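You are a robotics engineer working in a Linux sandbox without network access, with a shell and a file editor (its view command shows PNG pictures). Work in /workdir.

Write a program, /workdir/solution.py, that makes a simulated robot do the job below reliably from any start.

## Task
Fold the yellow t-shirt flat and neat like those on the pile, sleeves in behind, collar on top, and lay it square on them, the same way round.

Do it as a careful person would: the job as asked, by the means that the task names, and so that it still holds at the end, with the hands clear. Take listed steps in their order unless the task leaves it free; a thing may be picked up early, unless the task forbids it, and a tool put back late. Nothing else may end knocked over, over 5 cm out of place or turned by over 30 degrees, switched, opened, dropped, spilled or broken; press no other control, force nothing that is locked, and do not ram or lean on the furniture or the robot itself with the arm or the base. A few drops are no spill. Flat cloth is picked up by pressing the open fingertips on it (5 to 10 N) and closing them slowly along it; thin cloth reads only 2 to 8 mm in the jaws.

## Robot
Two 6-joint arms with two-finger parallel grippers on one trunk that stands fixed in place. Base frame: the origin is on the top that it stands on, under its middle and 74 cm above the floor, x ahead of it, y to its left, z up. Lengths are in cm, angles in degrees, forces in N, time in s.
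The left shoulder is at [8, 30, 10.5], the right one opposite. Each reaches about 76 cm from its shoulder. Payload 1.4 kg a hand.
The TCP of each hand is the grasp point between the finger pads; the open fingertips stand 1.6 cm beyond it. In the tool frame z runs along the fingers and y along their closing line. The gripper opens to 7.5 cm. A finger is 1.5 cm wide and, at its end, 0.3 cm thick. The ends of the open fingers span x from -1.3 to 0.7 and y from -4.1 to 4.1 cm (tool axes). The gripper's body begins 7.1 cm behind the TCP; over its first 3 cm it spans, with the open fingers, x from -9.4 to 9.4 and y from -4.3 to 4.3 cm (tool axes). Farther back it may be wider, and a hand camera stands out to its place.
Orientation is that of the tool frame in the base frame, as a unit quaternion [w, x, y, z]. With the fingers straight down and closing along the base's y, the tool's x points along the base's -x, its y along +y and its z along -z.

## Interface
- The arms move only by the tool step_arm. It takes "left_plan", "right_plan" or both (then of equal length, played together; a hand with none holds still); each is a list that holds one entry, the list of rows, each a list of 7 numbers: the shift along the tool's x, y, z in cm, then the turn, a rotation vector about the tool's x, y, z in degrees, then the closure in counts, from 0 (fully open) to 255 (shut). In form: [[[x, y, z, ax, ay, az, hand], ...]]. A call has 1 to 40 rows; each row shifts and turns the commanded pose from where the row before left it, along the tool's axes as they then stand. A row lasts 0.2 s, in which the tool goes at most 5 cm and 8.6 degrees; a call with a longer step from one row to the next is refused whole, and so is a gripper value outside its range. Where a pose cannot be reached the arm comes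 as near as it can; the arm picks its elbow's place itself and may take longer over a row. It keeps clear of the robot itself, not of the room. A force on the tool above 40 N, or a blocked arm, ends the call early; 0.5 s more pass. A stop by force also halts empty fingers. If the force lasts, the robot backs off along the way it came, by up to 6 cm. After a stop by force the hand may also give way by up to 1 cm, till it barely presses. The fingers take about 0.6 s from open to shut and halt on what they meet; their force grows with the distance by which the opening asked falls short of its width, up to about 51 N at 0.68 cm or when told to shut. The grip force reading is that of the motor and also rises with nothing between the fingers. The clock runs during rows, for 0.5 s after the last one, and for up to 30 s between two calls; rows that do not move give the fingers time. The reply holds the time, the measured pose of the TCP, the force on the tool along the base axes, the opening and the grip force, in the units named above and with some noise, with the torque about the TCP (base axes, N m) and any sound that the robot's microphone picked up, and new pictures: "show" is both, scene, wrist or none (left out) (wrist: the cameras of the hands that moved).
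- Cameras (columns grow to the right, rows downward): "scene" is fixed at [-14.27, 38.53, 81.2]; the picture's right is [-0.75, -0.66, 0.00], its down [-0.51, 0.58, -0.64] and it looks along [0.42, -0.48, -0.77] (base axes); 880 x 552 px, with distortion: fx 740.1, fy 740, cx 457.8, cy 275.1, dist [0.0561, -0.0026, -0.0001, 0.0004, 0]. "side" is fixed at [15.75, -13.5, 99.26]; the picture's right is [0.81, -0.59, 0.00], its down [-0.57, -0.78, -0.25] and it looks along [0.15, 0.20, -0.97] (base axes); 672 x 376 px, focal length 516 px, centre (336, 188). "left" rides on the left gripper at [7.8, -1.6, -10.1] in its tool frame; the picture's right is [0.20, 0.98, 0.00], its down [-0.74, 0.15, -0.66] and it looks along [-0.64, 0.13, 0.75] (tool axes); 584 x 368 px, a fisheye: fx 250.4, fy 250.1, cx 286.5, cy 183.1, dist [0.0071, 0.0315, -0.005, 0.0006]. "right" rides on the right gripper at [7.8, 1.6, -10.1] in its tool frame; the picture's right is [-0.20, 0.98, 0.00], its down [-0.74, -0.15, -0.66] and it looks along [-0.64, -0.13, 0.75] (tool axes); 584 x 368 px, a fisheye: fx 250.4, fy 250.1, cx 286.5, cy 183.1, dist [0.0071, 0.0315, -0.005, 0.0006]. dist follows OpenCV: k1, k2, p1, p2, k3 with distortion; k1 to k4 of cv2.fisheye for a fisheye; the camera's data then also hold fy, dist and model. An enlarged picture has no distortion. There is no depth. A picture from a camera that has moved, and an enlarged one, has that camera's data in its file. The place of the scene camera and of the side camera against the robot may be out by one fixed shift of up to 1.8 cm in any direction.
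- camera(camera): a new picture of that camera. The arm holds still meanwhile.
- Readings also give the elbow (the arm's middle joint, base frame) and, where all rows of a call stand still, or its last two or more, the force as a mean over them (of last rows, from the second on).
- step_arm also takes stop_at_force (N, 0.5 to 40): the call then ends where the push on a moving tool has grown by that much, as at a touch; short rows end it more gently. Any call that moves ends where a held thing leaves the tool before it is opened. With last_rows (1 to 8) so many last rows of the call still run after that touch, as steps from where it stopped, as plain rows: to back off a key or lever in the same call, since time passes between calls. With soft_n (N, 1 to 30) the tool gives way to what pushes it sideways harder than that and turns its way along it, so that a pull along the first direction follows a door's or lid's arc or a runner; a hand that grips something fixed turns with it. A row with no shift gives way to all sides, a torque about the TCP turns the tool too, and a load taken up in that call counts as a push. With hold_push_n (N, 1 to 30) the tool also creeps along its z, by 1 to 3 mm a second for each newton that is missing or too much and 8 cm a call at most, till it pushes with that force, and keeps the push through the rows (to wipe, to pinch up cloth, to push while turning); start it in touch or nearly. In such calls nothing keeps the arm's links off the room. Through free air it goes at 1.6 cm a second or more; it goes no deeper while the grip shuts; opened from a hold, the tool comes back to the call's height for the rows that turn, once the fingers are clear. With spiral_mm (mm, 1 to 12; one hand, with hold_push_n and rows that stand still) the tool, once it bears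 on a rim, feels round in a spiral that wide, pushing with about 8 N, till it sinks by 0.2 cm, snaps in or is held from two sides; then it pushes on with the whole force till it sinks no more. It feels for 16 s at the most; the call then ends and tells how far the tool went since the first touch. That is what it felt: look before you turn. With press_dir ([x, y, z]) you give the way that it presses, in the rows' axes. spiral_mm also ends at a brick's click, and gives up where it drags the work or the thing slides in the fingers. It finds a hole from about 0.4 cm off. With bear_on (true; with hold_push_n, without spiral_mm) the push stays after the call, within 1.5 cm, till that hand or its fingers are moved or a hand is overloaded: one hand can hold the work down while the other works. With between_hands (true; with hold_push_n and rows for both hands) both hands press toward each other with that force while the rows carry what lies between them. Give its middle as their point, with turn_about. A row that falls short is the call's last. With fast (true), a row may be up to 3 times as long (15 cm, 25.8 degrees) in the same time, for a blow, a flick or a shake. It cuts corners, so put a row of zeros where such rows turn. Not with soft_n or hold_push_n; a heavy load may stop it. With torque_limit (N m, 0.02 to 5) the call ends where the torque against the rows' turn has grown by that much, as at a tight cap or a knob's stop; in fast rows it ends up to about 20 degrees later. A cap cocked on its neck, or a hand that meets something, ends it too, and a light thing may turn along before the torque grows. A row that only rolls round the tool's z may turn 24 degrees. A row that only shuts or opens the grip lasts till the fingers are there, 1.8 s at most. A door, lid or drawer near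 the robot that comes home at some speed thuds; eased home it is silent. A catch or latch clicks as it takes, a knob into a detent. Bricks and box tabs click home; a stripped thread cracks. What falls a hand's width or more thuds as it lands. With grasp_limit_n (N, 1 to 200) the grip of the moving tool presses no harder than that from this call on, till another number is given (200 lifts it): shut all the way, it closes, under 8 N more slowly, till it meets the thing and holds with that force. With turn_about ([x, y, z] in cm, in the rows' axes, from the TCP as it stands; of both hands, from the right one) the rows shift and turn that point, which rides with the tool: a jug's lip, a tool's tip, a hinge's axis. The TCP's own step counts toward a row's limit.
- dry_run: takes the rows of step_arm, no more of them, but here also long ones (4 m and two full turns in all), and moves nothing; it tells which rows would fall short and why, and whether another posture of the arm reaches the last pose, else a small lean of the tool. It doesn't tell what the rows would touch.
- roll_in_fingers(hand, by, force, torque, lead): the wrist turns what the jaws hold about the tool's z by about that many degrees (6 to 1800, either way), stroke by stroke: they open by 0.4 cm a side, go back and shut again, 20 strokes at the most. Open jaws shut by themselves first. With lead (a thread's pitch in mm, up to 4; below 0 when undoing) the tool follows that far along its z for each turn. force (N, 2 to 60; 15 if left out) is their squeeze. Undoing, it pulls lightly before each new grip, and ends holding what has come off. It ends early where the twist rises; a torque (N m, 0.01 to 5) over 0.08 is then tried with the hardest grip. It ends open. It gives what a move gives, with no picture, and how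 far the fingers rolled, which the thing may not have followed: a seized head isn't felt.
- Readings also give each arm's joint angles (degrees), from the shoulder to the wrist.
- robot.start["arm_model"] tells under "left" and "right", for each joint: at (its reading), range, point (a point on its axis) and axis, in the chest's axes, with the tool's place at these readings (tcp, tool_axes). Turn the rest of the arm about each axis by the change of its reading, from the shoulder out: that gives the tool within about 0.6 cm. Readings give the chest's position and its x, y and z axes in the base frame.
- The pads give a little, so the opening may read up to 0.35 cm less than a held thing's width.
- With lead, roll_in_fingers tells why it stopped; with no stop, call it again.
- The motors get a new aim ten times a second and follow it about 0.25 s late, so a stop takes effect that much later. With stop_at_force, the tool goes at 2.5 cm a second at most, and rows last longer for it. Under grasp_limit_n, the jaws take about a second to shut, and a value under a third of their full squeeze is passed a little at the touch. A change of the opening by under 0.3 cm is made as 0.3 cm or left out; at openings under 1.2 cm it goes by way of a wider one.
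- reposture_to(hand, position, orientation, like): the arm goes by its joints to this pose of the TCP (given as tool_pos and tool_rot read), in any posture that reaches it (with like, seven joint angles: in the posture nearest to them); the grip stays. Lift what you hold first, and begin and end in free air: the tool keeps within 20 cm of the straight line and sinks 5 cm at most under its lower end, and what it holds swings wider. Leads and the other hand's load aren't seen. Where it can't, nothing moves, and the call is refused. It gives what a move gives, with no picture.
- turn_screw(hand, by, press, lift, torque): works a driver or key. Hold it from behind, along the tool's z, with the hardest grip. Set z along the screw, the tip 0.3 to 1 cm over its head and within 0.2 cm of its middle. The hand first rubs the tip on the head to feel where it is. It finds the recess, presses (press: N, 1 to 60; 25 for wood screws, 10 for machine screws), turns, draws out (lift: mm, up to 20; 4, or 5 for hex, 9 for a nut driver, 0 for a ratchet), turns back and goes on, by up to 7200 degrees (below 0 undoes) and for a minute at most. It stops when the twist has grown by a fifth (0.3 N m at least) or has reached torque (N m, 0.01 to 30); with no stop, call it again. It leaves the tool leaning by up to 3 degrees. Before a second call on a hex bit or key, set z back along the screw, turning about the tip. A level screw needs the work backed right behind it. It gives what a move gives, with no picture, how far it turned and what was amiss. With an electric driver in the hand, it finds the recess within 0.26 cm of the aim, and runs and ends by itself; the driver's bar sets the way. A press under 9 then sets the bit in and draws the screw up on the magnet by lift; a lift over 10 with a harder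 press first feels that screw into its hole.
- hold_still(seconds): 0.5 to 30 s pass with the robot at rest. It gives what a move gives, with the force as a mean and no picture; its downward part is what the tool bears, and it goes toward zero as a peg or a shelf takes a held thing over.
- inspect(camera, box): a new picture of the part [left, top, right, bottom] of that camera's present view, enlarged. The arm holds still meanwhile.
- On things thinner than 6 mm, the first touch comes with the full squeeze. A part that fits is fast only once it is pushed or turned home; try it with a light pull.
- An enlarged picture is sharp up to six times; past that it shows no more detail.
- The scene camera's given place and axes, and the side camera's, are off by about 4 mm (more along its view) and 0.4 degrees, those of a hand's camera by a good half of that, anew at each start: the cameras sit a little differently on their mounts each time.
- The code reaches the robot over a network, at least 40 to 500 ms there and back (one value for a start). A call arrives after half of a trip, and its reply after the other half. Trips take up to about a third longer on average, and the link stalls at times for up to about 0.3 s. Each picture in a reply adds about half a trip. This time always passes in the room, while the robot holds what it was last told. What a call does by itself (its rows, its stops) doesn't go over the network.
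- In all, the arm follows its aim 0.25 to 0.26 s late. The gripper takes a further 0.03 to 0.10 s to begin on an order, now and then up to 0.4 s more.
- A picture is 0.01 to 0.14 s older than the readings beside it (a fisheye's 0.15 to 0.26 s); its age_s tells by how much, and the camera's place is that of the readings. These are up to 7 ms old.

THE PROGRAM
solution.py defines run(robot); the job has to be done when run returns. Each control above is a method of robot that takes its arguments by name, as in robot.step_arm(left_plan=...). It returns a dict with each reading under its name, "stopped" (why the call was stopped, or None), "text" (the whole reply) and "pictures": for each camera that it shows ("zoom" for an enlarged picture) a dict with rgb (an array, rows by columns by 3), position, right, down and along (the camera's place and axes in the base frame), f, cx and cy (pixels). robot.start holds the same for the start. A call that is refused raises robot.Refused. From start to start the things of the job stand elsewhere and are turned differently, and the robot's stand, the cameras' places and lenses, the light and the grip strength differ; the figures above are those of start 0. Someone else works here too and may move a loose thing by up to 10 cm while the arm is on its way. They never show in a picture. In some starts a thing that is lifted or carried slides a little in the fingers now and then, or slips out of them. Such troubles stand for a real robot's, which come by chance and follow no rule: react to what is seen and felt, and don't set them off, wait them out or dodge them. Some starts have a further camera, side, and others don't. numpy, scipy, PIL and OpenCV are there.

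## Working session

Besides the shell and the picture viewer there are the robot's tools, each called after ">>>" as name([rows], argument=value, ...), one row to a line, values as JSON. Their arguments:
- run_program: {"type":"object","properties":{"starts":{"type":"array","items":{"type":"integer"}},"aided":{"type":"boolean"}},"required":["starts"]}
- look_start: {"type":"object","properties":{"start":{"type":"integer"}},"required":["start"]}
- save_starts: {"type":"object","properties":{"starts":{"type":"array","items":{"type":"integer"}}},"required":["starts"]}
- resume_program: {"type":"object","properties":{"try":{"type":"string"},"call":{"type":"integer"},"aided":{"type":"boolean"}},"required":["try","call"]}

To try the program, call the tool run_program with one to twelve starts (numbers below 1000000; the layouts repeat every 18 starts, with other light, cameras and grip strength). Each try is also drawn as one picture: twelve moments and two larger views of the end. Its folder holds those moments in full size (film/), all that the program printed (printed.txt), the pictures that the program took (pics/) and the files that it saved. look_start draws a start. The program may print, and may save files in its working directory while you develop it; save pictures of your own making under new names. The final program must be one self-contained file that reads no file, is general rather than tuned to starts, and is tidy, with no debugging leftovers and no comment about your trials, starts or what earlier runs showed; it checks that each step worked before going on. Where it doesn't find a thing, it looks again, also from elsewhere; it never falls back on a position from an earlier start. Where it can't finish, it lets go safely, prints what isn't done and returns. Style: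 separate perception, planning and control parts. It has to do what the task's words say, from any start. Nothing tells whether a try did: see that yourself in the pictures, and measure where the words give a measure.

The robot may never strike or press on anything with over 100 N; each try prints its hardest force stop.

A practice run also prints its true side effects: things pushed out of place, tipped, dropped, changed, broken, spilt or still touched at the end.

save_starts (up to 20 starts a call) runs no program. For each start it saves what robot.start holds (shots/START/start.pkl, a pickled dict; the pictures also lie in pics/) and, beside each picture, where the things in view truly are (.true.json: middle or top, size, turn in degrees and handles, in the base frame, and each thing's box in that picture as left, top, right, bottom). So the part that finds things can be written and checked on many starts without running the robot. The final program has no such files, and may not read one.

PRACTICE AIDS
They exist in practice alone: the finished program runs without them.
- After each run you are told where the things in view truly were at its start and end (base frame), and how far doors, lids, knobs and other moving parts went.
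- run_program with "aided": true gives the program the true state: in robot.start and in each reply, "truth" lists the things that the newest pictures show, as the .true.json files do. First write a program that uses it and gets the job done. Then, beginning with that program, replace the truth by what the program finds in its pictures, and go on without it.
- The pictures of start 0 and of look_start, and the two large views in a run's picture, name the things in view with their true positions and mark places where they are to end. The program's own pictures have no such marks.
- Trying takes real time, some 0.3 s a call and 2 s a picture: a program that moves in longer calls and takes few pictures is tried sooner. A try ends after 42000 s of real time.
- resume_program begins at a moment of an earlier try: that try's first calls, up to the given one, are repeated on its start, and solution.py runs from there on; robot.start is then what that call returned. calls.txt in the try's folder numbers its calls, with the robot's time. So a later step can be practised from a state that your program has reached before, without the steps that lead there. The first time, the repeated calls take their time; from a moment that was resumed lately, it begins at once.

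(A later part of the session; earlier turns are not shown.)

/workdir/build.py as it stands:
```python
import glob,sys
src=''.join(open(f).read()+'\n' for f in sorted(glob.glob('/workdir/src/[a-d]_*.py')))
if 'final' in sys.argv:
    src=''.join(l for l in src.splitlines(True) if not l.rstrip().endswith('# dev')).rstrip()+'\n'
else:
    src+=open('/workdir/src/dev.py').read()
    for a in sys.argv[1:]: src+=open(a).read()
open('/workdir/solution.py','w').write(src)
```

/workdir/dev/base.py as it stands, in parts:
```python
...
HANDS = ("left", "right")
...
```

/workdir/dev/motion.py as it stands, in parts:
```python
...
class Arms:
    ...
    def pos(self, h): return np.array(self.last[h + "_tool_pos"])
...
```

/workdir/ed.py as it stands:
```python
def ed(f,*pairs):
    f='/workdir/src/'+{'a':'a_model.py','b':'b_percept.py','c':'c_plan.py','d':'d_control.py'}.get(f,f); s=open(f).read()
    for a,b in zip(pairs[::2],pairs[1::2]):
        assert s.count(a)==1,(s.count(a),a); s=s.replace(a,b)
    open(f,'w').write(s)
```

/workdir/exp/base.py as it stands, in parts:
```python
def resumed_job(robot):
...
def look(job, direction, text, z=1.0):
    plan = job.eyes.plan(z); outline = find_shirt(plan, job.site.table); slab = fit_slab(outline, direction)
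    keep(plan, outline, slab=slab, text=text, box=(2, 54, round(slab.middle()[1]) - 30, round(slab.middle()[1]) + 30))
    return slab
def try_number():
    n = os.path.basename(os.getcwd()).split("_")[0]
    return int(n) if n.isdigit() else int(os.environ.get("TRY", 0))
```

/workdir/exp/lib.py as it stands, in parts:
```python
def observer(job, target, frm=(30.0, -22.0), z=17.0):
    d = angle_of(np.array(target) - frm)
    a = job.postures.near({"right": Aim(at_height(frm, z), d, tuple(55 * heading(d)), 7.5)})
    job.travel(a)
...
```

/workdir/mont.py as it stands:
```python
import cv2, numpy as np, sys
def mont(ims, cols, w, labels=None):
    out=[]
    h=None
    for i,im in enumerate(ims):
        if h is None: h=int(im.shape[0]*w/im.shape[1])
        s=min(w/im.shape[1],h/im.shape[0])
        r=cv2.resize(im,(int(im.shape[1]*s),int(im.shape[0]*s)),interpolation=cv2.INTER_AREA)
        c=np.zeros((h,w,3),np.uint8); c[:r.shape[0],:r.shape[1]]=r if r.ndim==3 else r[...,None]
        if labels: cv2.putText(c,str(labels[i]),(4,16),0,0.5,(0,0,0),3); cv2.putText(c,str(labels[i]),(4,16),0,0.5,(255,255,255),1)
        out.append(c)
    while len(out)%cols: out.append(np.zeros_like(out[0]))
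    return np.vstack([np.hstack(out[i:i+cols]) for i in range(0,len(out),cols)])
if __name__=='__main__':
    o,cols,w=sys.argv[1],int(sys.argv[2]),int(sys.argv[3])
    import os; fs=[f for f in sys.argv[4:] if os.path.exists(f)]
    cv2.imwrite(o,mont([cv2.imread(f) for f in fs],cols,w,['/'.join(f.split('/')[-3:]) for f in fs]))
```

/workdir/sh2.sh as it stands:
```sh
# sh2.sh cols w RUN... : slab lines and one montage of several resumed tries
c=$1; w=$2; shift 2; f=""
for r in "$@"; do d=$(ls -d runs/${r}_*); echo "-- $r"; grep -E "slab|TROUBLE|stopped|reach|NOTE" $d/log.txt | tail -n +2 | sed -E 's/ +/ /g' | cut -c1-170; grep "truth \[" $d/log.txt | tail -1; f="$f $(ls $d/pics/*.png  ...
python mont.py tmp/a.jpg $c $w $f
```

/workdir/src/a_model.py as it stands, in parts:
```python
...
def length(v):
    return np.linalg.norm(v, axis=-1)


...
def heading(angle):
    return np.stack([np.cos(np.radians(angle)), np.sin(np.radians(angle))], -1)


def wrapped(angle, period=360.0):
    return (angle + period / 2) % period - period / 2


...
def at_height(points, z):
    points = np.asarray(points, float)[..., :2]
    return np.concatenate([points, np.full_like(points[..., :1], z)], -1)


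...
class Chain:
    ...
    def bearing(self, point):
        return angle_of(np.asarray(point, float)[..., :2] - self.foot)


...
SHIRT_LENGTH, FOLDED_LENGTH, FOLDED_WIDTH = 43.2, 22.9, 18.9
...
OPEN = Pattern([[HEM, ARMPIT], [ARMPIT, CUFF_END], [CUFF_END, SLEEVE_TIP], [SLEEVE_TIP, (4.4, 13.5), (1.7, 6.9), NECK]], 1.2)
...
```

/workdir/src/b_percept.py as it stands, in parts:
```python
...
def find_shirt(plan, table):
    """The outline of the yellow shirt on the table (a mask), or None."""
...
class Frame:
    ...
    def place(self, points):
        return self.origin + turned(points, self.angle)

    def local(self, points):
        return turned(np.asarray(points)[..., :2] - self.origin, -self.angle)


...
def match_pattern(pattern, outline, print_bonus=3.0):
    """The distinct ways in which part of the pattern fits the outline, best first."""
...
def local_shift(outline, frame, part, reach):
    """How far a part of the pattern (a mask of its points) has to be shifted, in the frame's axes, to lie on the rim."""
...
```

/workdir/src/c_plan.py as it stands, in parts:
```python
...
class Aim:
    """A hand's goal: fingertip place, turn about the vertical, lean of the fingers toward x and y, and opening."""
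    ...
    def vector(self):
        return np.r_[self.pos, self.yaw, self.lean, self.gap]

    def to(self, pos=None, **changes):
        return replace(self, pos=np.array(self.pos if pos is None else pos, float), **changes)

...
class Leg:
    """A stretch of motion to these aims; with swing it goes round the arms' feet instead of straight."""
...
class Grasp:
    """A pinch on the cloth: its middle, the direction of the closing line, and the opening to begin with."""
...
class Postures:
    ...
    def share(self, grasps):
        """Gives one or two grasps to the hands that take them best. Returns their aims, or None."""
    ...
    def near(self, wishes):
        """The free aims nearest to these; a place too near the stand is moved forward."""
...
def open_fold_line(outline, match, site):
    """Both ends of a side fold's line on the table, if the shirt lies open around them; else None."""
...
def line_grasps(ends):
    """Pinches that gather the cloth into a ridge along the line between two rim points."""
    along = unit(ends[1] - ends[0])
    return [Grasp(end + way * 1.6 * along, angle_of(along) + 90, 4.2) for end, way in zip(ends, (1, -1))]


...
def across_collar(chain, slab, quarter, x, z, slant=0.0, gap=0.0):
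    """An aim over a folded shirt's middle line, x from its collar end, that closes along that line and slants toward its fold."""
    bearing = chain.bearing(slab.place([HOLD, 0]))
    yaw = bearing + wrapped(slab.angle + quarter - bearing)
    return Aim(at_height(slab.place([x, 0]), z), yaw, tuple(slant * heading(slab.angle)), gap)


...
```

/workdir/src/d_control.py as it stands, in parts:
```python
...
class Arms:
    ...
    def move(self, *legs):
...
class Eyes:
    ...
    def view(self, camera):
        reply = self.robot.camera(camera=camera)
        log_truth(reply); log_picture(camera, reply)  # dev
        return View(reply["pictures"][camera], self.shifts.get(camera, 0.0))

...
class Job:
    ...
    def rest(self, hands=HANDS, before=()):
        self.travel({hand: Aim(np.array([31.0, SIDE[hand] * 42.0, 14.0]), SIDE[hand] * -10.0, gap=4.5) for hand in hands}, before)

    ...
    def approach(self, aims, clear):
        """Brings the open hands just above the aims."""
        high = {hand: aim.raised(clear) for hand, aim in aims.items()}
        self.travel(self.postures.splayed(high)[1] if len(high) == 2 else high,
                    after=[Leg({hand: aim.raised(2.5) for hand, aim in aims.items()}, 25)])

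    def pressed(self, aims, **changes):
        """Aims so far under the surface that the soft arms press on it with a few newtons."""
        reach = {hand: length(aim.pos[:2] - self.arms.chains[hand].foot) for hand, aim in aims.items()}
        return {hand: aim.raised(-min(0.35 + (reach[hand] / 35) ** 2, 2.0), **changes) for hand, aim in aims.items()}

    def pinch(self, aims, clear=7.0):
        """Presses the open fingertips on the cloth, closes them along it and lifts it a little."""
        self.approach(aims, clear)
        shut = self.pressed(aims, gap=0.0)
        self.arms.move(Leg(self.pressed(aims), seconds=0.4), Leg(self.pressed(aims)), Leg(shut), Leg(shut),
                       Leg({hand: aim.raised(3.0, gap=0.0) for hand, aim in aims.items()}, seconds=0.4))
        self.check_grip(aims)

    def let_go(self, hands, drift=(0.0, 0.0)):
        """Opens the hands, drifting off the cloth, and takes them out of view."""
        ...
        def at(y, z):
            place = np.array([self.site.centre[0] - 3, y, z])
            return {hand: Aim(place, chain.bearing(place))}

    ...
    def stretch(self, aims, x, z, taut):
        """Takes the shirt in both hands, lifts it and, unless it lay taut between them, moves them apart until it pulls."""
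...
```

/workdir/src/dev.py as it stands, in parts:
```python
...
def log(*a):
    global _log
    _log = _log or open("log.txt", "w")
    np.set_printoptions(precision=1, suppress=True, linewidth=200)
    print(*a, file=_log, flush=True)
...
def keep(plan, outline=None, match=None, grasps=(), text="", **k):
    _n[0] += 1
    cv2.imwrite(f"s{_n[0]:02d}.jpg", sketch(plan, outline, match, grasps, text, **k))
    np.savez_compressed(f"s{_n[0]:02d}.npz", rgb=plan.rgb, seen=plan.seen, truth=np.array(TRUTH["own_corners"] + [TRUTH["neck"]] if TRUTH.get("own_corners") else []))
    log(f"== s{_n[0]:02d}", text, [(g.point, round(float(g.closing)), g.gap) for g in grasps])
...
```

View /workdir/tmp/a.jpg

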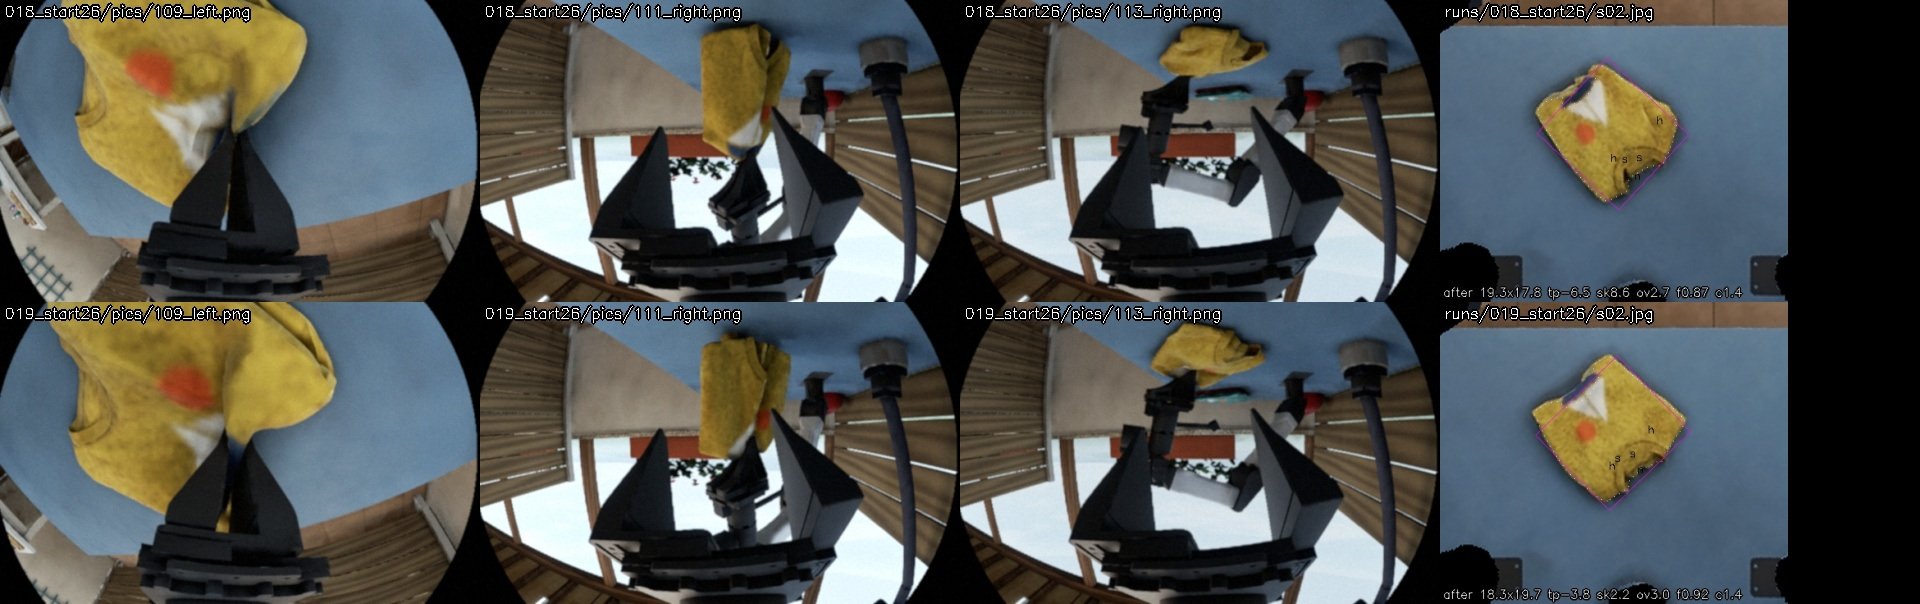

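```bash
cd /workdir && ls runs/019_start26/film | tr '\n' ' '; python - <<'E'
import cv2,glob,numpy as np
from mont import mont
ims=[]
for r in ('018','019'):
    fs=sorted(glob.glob(f'runs/{r}_start26/pics/*side.png'))
    for f in ([fs[-2]] if r=='018' else [])+[fs[-1]]:
        im=cv2.imread(f); ims.append(cv2.resize(im[205:315,265:385],None,fx=4,fy=4,interpolation=cv2.INTER_CUBIC))
im=cv2.imread('runs/019_start26/film.png'); print(im.shape)
a=np.hstack(ims); b=im[im.shape[0]*3//5:]; b=cv2.resize(b,(a.shape[1],b.shape[0]*a.shape[1]//b.shape[1]))
cv2.imwrite('tmp/a.jpg',np.vstack([a,b]))
E
grep -h "ON PILE" runs/017_start3[28]/log.txt
```

```text
00_132s.png 01_136s.png 02_136s.png 03_137s.png 04_137s.png 05_144s.png 06_144s.png 07_154s.png 08_154s.png 09_156s.png 10_156s.png 11_156s.png (1000, 1280, 3)
   ON PILE [[6.2, 0.1], [5.9, 1.7], [13.4, -1.8], [10.7, 3.3], [6.2, -1.3]] {'centre': [23.6, 49.4, 5.9], 'corners': [[15.2, 57.4, 5.5], [14.8, 41.4, 5.0], [31.9, 41.0, 5.3], [31.3, 59.9, 4.9]], 'top_z': 8.6, 'lies_open': 0.24}
   ON PILE [[0.6, 0.1], [0.9, 2.4], [7.7, -1.7], [4.7, 3.5], [-0.2, -0.7]] {'centre': [17.9, 48.4, 5.8], 'corners': [[8.9, 56.3, 5.8], [9.7, 40.0, 3.8], [27.1, 41.1, 6.2], [25.4, 59.0, 5.7]], 'top_z': 9.0, 'lies_open': 0.24}
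   ON PILE [[4.6, -3.3], [6.9, 2.5], [11.1, -0.9], [10.2, 3.5], [6.3, 1.3]] {'centre': [25.8, 55.2, 6.0], 'corners': [[15.1, 50.2, 5.4], [33.4, 46.2, 6.0], [37.3, 59.9, 6.7], [18.8, 64.2, 5.7]], 'top_z': 8.8, 'lies_open': 0.23}
   ON PILE [[-0.7, -3.6], [2.1, 2.8], [5.1, -0.4], [3.7, 3.8], [-0.2, 1.8]] {'centre': [20.3, 56.5, 5.8], 'corners': [[9.4, 51.8, 5.3], [26.1, 46.4, 6.0], [30.9, 61.5, 7.7], [13.7, 66.1, 5.2]], 'top_z': 9.0, 'lies_open': 0.24}
```

View /workdir/tmp/a.jpg

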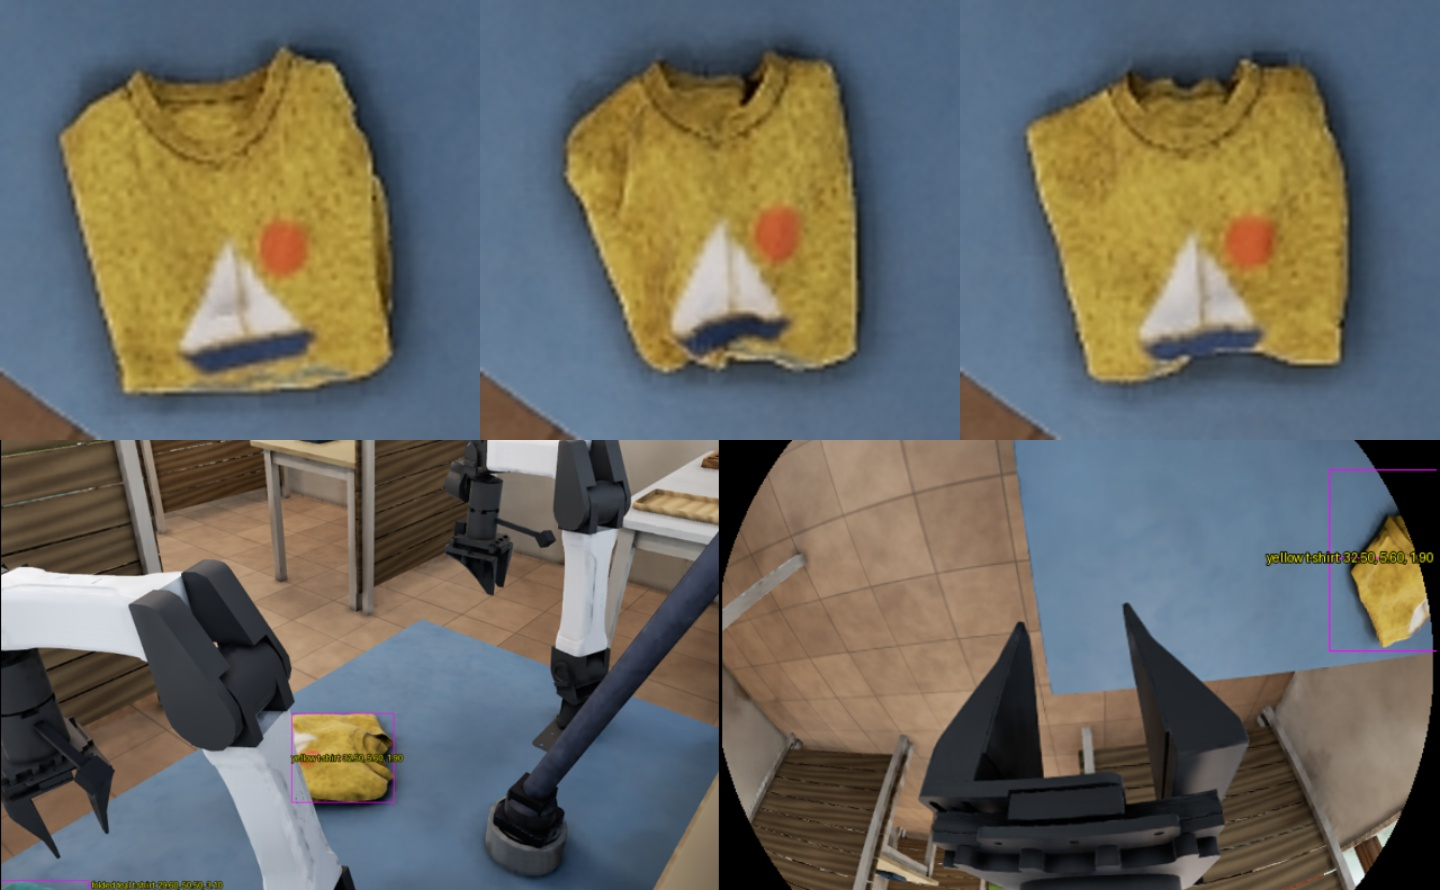

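```bash
cd /workdir && cat >> exp/lib.py <<'E'
def ridge_test(job, strip, crease, times, hand="left", end_slant=20, pull=1.0, each=3.2):
    ch = job.arms.chains[hand]; at = strip.place([crease, 0]); b = ch.bearing(at); d = heading(strip.angle)
    yaw = b + wrapped(strip.angle + 90 - b, 180)
    A = lambda x, z, s=0, g=0.0: {hand: Aim(at_height(at + x * d, z), yaw, tuple(-s * d), g)}
    P = job.pressed
    job.approach(A(0, 1, 0, 7.5), 7)
    for i in range(times):
        job.arms.move(*([Leg(A(0, 1.6), seconds=0.4), Leg(A(0, 1.6, 0, 7.5))] if i else []), Leg(P(A(0, 0.2, 0, 7.5)), seconds=0.4), Leg(P(A(0, 0.2, 0, 7.5))), Leg(P(A(0, 0.2)), seconds=0.8), Leg(P(A(0, 0.2))))
        job.eyes.view(hand)
    hang = crease - each * times
    job.arms.move(Leg(A(0, hang + 5), 14), Leg(A(0, hang + 5), seconds=0.6))
    job.eyes.view("right")
    x0 = -6
    job.arms.move(Leg(A(x0 - 2, hang + 3), 14), *(Leg(A(x0 + (hang - 2 + pull) * np.sin(np.radians(t)), 1.2 + (hang - 2) * np.cos(np.radians(t)), end_slant * t / 90), 12) for t in (0, 25, 50, 70, 90)))
    x = x0 + hang - 2 + pull
    job.eyes.view(hand)
    job.rest([hand], [Leg(A(x + 3, 2.6, end_slant, 6), seconds=0.6), Leg(A(x + 10, 3.5, end_slant, 6), 10), Leg(A(x + 10, 9, 0, 6), 20)])
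    job.rest()
    return look(job, strip.angle, "after", 1.6)
def pinch_pile(job):
    pile = job.pile; ch = job.arms.chains["left"]
    A = lambda z, g: {"left": across_collar(ch, pile, 90, 14, z, 0, g)}
    job.approach(A(5, 7.5), 7)
    job.arms.move(Leg(job.pressed(A(3.8, 7.5)), seconds=0.6), Leg(job.pressed(A(3.8, 7.5))))
    job.eyes.view("left")
    job.arms.move(Leg(job.pressed(A(3.8, 0)), seconds=0.8), Leg(job.pressed(A(3.8, 0))))
    job.eyes.view("left")
E
cat > exp/a.py <<'E'
def run(robot):
    job = resumed_job(robot)
    p = look(job, 90, "strip", 1.0); v = try_number() - 20
    observer(job, p.place([22, 0]), (36, -27), 19)
    ridge_test(job, p, 23.0, 2 + v, each=3.2 - 0.4 * v)
    if v == 0: pinch_pile(job)
E
python build.py exp/base.py exp/lib.py exp/a.py
```

```text
(no output)
```

>>> resume_program(try="010_start26", call=65, aided=true)

```text
start 26: the program ran to its end; ended at 155 s after 24 calls; force stops 0; side effects: child pile is still touched; picture: runs/020_start26/film.png
truly, at the start (base frame, cm): yellow t-shirt middle [21.7, 1.7, 3.6], its own corners (two of the hem, then the upper outer ends) [[22.6, 2.3, 2.4], [22.3, 3.1, 0.1], [18.5, -1.9, 0.1], [22.9, 11.9, 0.1]], the middle of its top edge [15.6, 5.2, 0.5], 18% lying open; folded teal t-shirt middle [29.6, 50.5, 3.1], turned 111.0 degrees; folded red t-shirt middle [29.4, 51.2, 1.0], turned 108.0 degrees
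truly, at the end (base frame, cm): yellow t-shirt middle [31.7, 1.8, 2.3], its own corners (two of the hem, then the upper outer ends) [[40.3, 1.5, 0.2], [30.3, 9.6, 0.2], [33.6, 2.8, 0.1], [33.6, -3.4, 0.1]], the middle of its top edge [31.4, -7.2, 0.3], 23% lying open; folded teal t-shirt middle [27.8, 50.2, 2.9], turned 110.0 degrees; folded red t-shirt middle [28.3, 50.9, 1.0], turned 108.0 degrees; sun cap middle [-8.0, 59.0, 4.7], turned 160.0 degrees
```

>>> resume_program(try="010_start26", call=65, aided=true)

```text
start 26: the program ran to its end; ended at 154 s after 21 calls; force stops 0; side effects: none; picture: runs/021_start26/film.png
truly, at the start (base frame, cm): yellow t-shirt middle [21.7, 1.7, 3.6], its own corners (two of the hem, then the upper outer ends) [[22.6, 2.3, 2.4], [22.3, 3.1, 0.1], [18.5, -1.9, 0.1], [22.9, 11.9, 0.1]], the middle of its top edge [15.6, 5.2, 0.5], 18% lying open; folded teal t-shirt middle [29.6, 50.5, 3.1], turned 111.0 degrees; folded red t-shirt middle [29.4, 51.2, 1.0], turned 108.0 degrees
truly, at the end (base frame, cm): yellow t-shirt middle [33.0, 3.2, 2.2], its own corners (two of the hem, then the upper outer ends) [[38.4, -0.1, 0.2], [31.3, 3.9, 0.2], [38.2, 5.0, 2.7], [36.0, -2.2, 0.1]], the middle of its top edge [28.5, -5.8, 0.6], 24% lying open; folded teal t-shirt middle [29.6, 50.5, 3.1], turned 111.0 degrees; folded red t-shirt middle [29.4, 51.2, 1.0], turned 108.0 degrees; sun cap middle [-8.0, 59.0, 4.7], turned 160.0 degrees
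```

```bash
cd /workdir; bash sh2.sh 5 390 020 021; grep "left aim" runs/020_start26/log.txt | tail -2
```

```text
-- 020
 slab [ 31. -22.7] 89.3 strip 42.9x17.4 tp-1.1 sk0.6 ov0.6 f0.97 c1.0
 slab [34.8 -9.1] 110.5 after 18.6x17.4 tp-8.8 sk6.7 ov3.1 f0.81 c3.0
      truth [[40.3, 1.5, 0.2], [30.3, 9.6, 0.2], [33.6, 2.8, 0.1], [33.6, -3.4, 0.1]] neck [31.3, -7.1, 0.3] open 0.23 top 6.0
-- 021
 slab [ 31. -22.7] 89.3 strip 42.9x17.4 tp-1.1 sk0.6 ov0.6 f0.97 c1.0
 slab [36.5 -6.8] 109.7 after 20.1x17.0 tp1.1 sk2.0 ov2.4 f0.92 c-2.0
      truth [[38.4, -0.1, 0.2], [31.3, 3.9, 0.2], [38.2, 5.0, 2.7], [36.0, -2.2, 0.1]] neck [28.5, -5.8, 0.6] open 0.24 top 5.9
    left aim [ 32.   51.4   2.5 111.    0.    0.    7.5] err [-0.  -0.1  1.6] w 7.46 F [-0.3, -1.0, 6.1]
    left aim [ 32.   51.4   2.5 111.    0.    0.    0. ] err [1.4 0.8 1.5] w 0.0 F [0.3, -0.3, 5.5]
```

View /workdir/tmp/a.jpg

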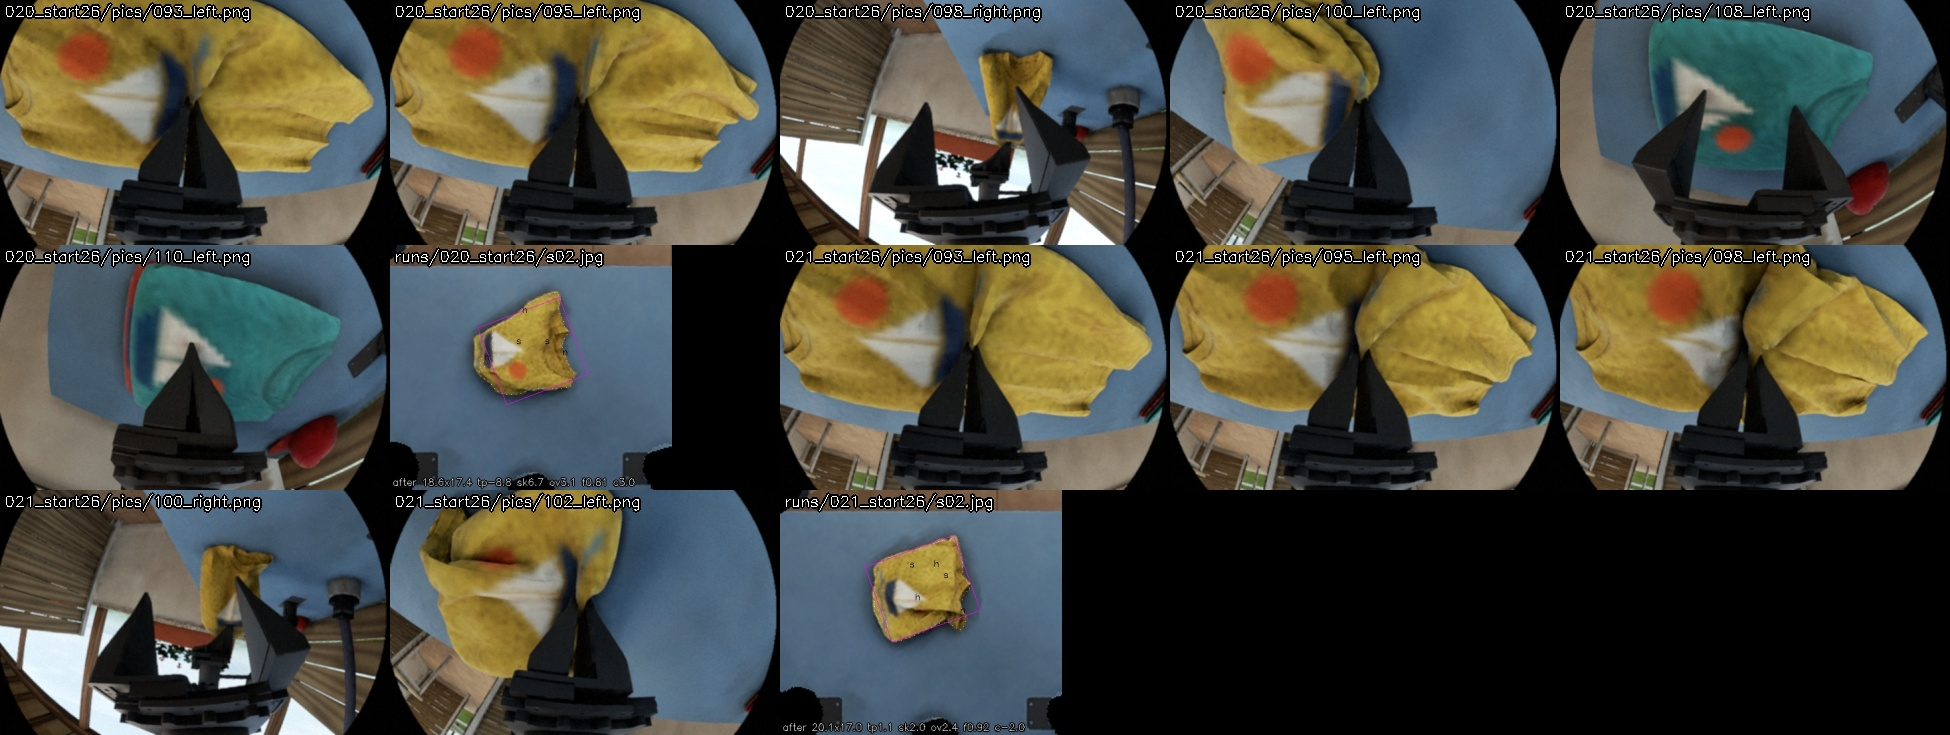

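```bash
cd /workdir && grep -nE "^t=|^== " runs/010_start26/log.txt | tail -22 | cut -c1-110 | head -16; sed -n 48,58p runs/010_start26/calls.txt | tr '\n' ';'; cat >> exp/lib.py <<'E'
def see_open(job, text):
    plan = job.eyes.plan(0.4); outline = find_shirt(plan, job.site.table); match = match_pattern(OPEN, outline)[0]
    keep(plan, outline, match, text=text, box=(2, 54, -30, 30)); return outline, match
def lay_first(job, outline, match, x=17.5):
    aims = job.postures.share(line_grasps(open_fold_line(outline, match, job.site)))
    job.stretch(aims, 33.0, 41.0, True); at = job.abreast
    shake = [Leg(at(33, 33)), Leg(at(33, 42))]
    job.arms.move(*shake, *shake, Leg(at(x + 30, 40), 35), Leg(at(x + 20, 20), 30), Leg(at(x + 5, 5), 25), Leg(at(x, 1.5), 15))
    job.let_go(HANDS, (-0.8, 0))
def flip_side(job, outline, match, out=17.5, fold=9.3, loop=2.0):
    side = np.sign(match.local(np.array([60.0, 0]))[1])
    top = np.array([4.4 + (out - 13.5) * 0.57 + 2.0, side * out]); bottom = np.array([SHIRT_LENGTH - 1.6, side * 15.0])
    pts = [p + local_shift(outline, match, length(OPEN.points - p) < 8, 1.6) for p in (top, bottom)]
    aims = job.postures.share([Grasp(match.place(p), match.angle + 90, 4.2) for p in pts])
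    d = -side * heading(match.angle + 90)
    run = {h: 2 * (abs(match.local(a.pos)[1]) - fold) - loop for h, a in aims.items()}
    log("NOTE", [a.vector() for a in aims.values()], run)
    job.pinch(aims)
    P = lambda s, z: job.postures.near({h: a.to(at_height(a.pos[:2] + s * run[h] * d, z), gap=0.0) for h, a in aims.items()})
    job.arms.move(Leg(P(0.25, 5), 14), Leg(P(0.6, 6), 14), Leg(P(1, 1.8), 12))
    job.let_go(HANDS, 1.0 * d)
    return look(job, match.angle, "strip", 1.0)
E
cat > exp/a.py <<'E'
def run(robot):
    job = resumed_job(robot)
    lay_first(job, *see_open(job, "open"))
    flip_side(job, *see_open(job, "first"))
E
PYTHONPATH=. python -c "
from ed import ed
ed('c','[[2.4, side * 8.5], [SHIRT_LENGTH, side * 8.5]]','[[2.9, side * 10.0], [SHIRT_LENGTH, side * 10.0]]')"; python build.py exp/base.py exp/lib.py exp/a.py
```

```text
114:t=78.2 rows 8 sim 2.8 real 18 
120:== s06 side [35, 30, 25] A966 P0 t78 [(array([ 30.5, -23.4]), 108, 5.0), (array([39.6, 13.9]), -143, 5.0)]
121:t=80.5 rows 5 sim 2.3 real 1 
124:t=83.2 rows 7 sim 2.7 real 28 
128:t=85.3 rows 7 sim 2.1 real 39 
132:t=86.3 rows 1 sim 1.0 real 20 
136:t=91.3 rows 21 sim 5.0 real 103 
140:t=94.1 rows 8 sim 2.8 real 39 
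146:== s07 fold [53, 35, 31] A1110 P5 t94 [(array([ 33.9, -20.8]), 175, 4.2), (array([37.4, 16. ]), 175, 4.2)]
147:t=97.0 rows 7 sim 2.9 real 2 
153:t=104.7 rows 7 sim 7.7 real 175 
161:t=107.2 rows 7 sim 2.5 real 49 
165:t=114.1 rows 30 sim 6.9 real 145 
170:t=117.4 rows 8 sim 3.3 real 33 
177:== s08 strip []
178:t=121.7 rows 8 sim 4.3 real 11 
48 83.2 s step_arm;49 85.3 s step_arm;50 86.3 s step_arm;51 91.3 s step_arm;52 94.1 s step_arm;53 94.2 s camera;54 94.4 s camera;55 97.0 s step_arm;56 97.1 s camera;57 97.5 s camera;58 97.6 s camera;
```

```bash
cd /workdir && ls && wc -l src/*.py exp/*.py && cat exp/a.py && cat exp/base.py
```

```text
build.py
dev
devlib.py
ed.py
exp
fake.py
log.txt
mont.py
pics
replan.py
rows.py
runs
sh2.sh
shots
show.sh
solution.py
src
stages.py
start0
steps.py
tmp
troubles.py
zooms.py
  220 src/a_model.py
  307 src/b_percept.py
  407 src/c_plan.py
  397 src/d_control.py
   86 src/dev.py
    4 exp/a.py
   25 exp/base.py
   71 exp/lib.py
 1517 total
def run(robot):
    job = resumed_job(robot)
    lay_first(job, *see_open(job, "open"))
    flip_side(job, *see_open(job, "first"))

def resumed_job(robot):
    import pickle
    cv2.setNumThreads(1)
    log("start keys", list(robot.start), list(robot.start.get("pictures", {})))
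    if "arm_model" not in robot.start: robot.start["arm_model"] = pickle.load(open("/workdir/shots/0/start.pkl", "rb"))["arm_model"]
    pics = {}
    for c in ("side", "scene", "left"):
        r = robot.camera(camera=c); log_truth(r); pics[c] = r["pictures"][c]
    robot.start["pictures"] = pics
    job = Job(robot)
    job.pile = true_pile()
    for h in HANDS:
        a = Aim(np.array([31.0, SIDE[h] * 42.0, 14.0]), SIDE[h] * -10.0, gap=4.5); R = orient(job.arms.chains[h], a.vector()[None])[0][0]
        job.arms.aim[h], job.arms.sent[h] = a, (a.pos - R @ TIP_IN_TOOL, R)
    job.site = Site(find_table(job.eyes.first), job.pile)
    job.postures = Postures(job.arms.chains, job.site)
    return job
def look(job, direction, text, z=1.0):
    plan = job.eyes.plan(z); outline = find_shirt(plan, job.site.table); slab = fit_slab(outline, direction)
    keep(plan, outline, slab=slab, text=text, box=(2, 54, round(slab.middle()[1]) - 30, round(slab.middle()[1]) + 30))
    return slab
def try_number():
    n = os.path.basename(os.getcwd()).split("_")[0]
    return int(n) if n.isdigit() else int(os.environ.get("TRY", 0))
```

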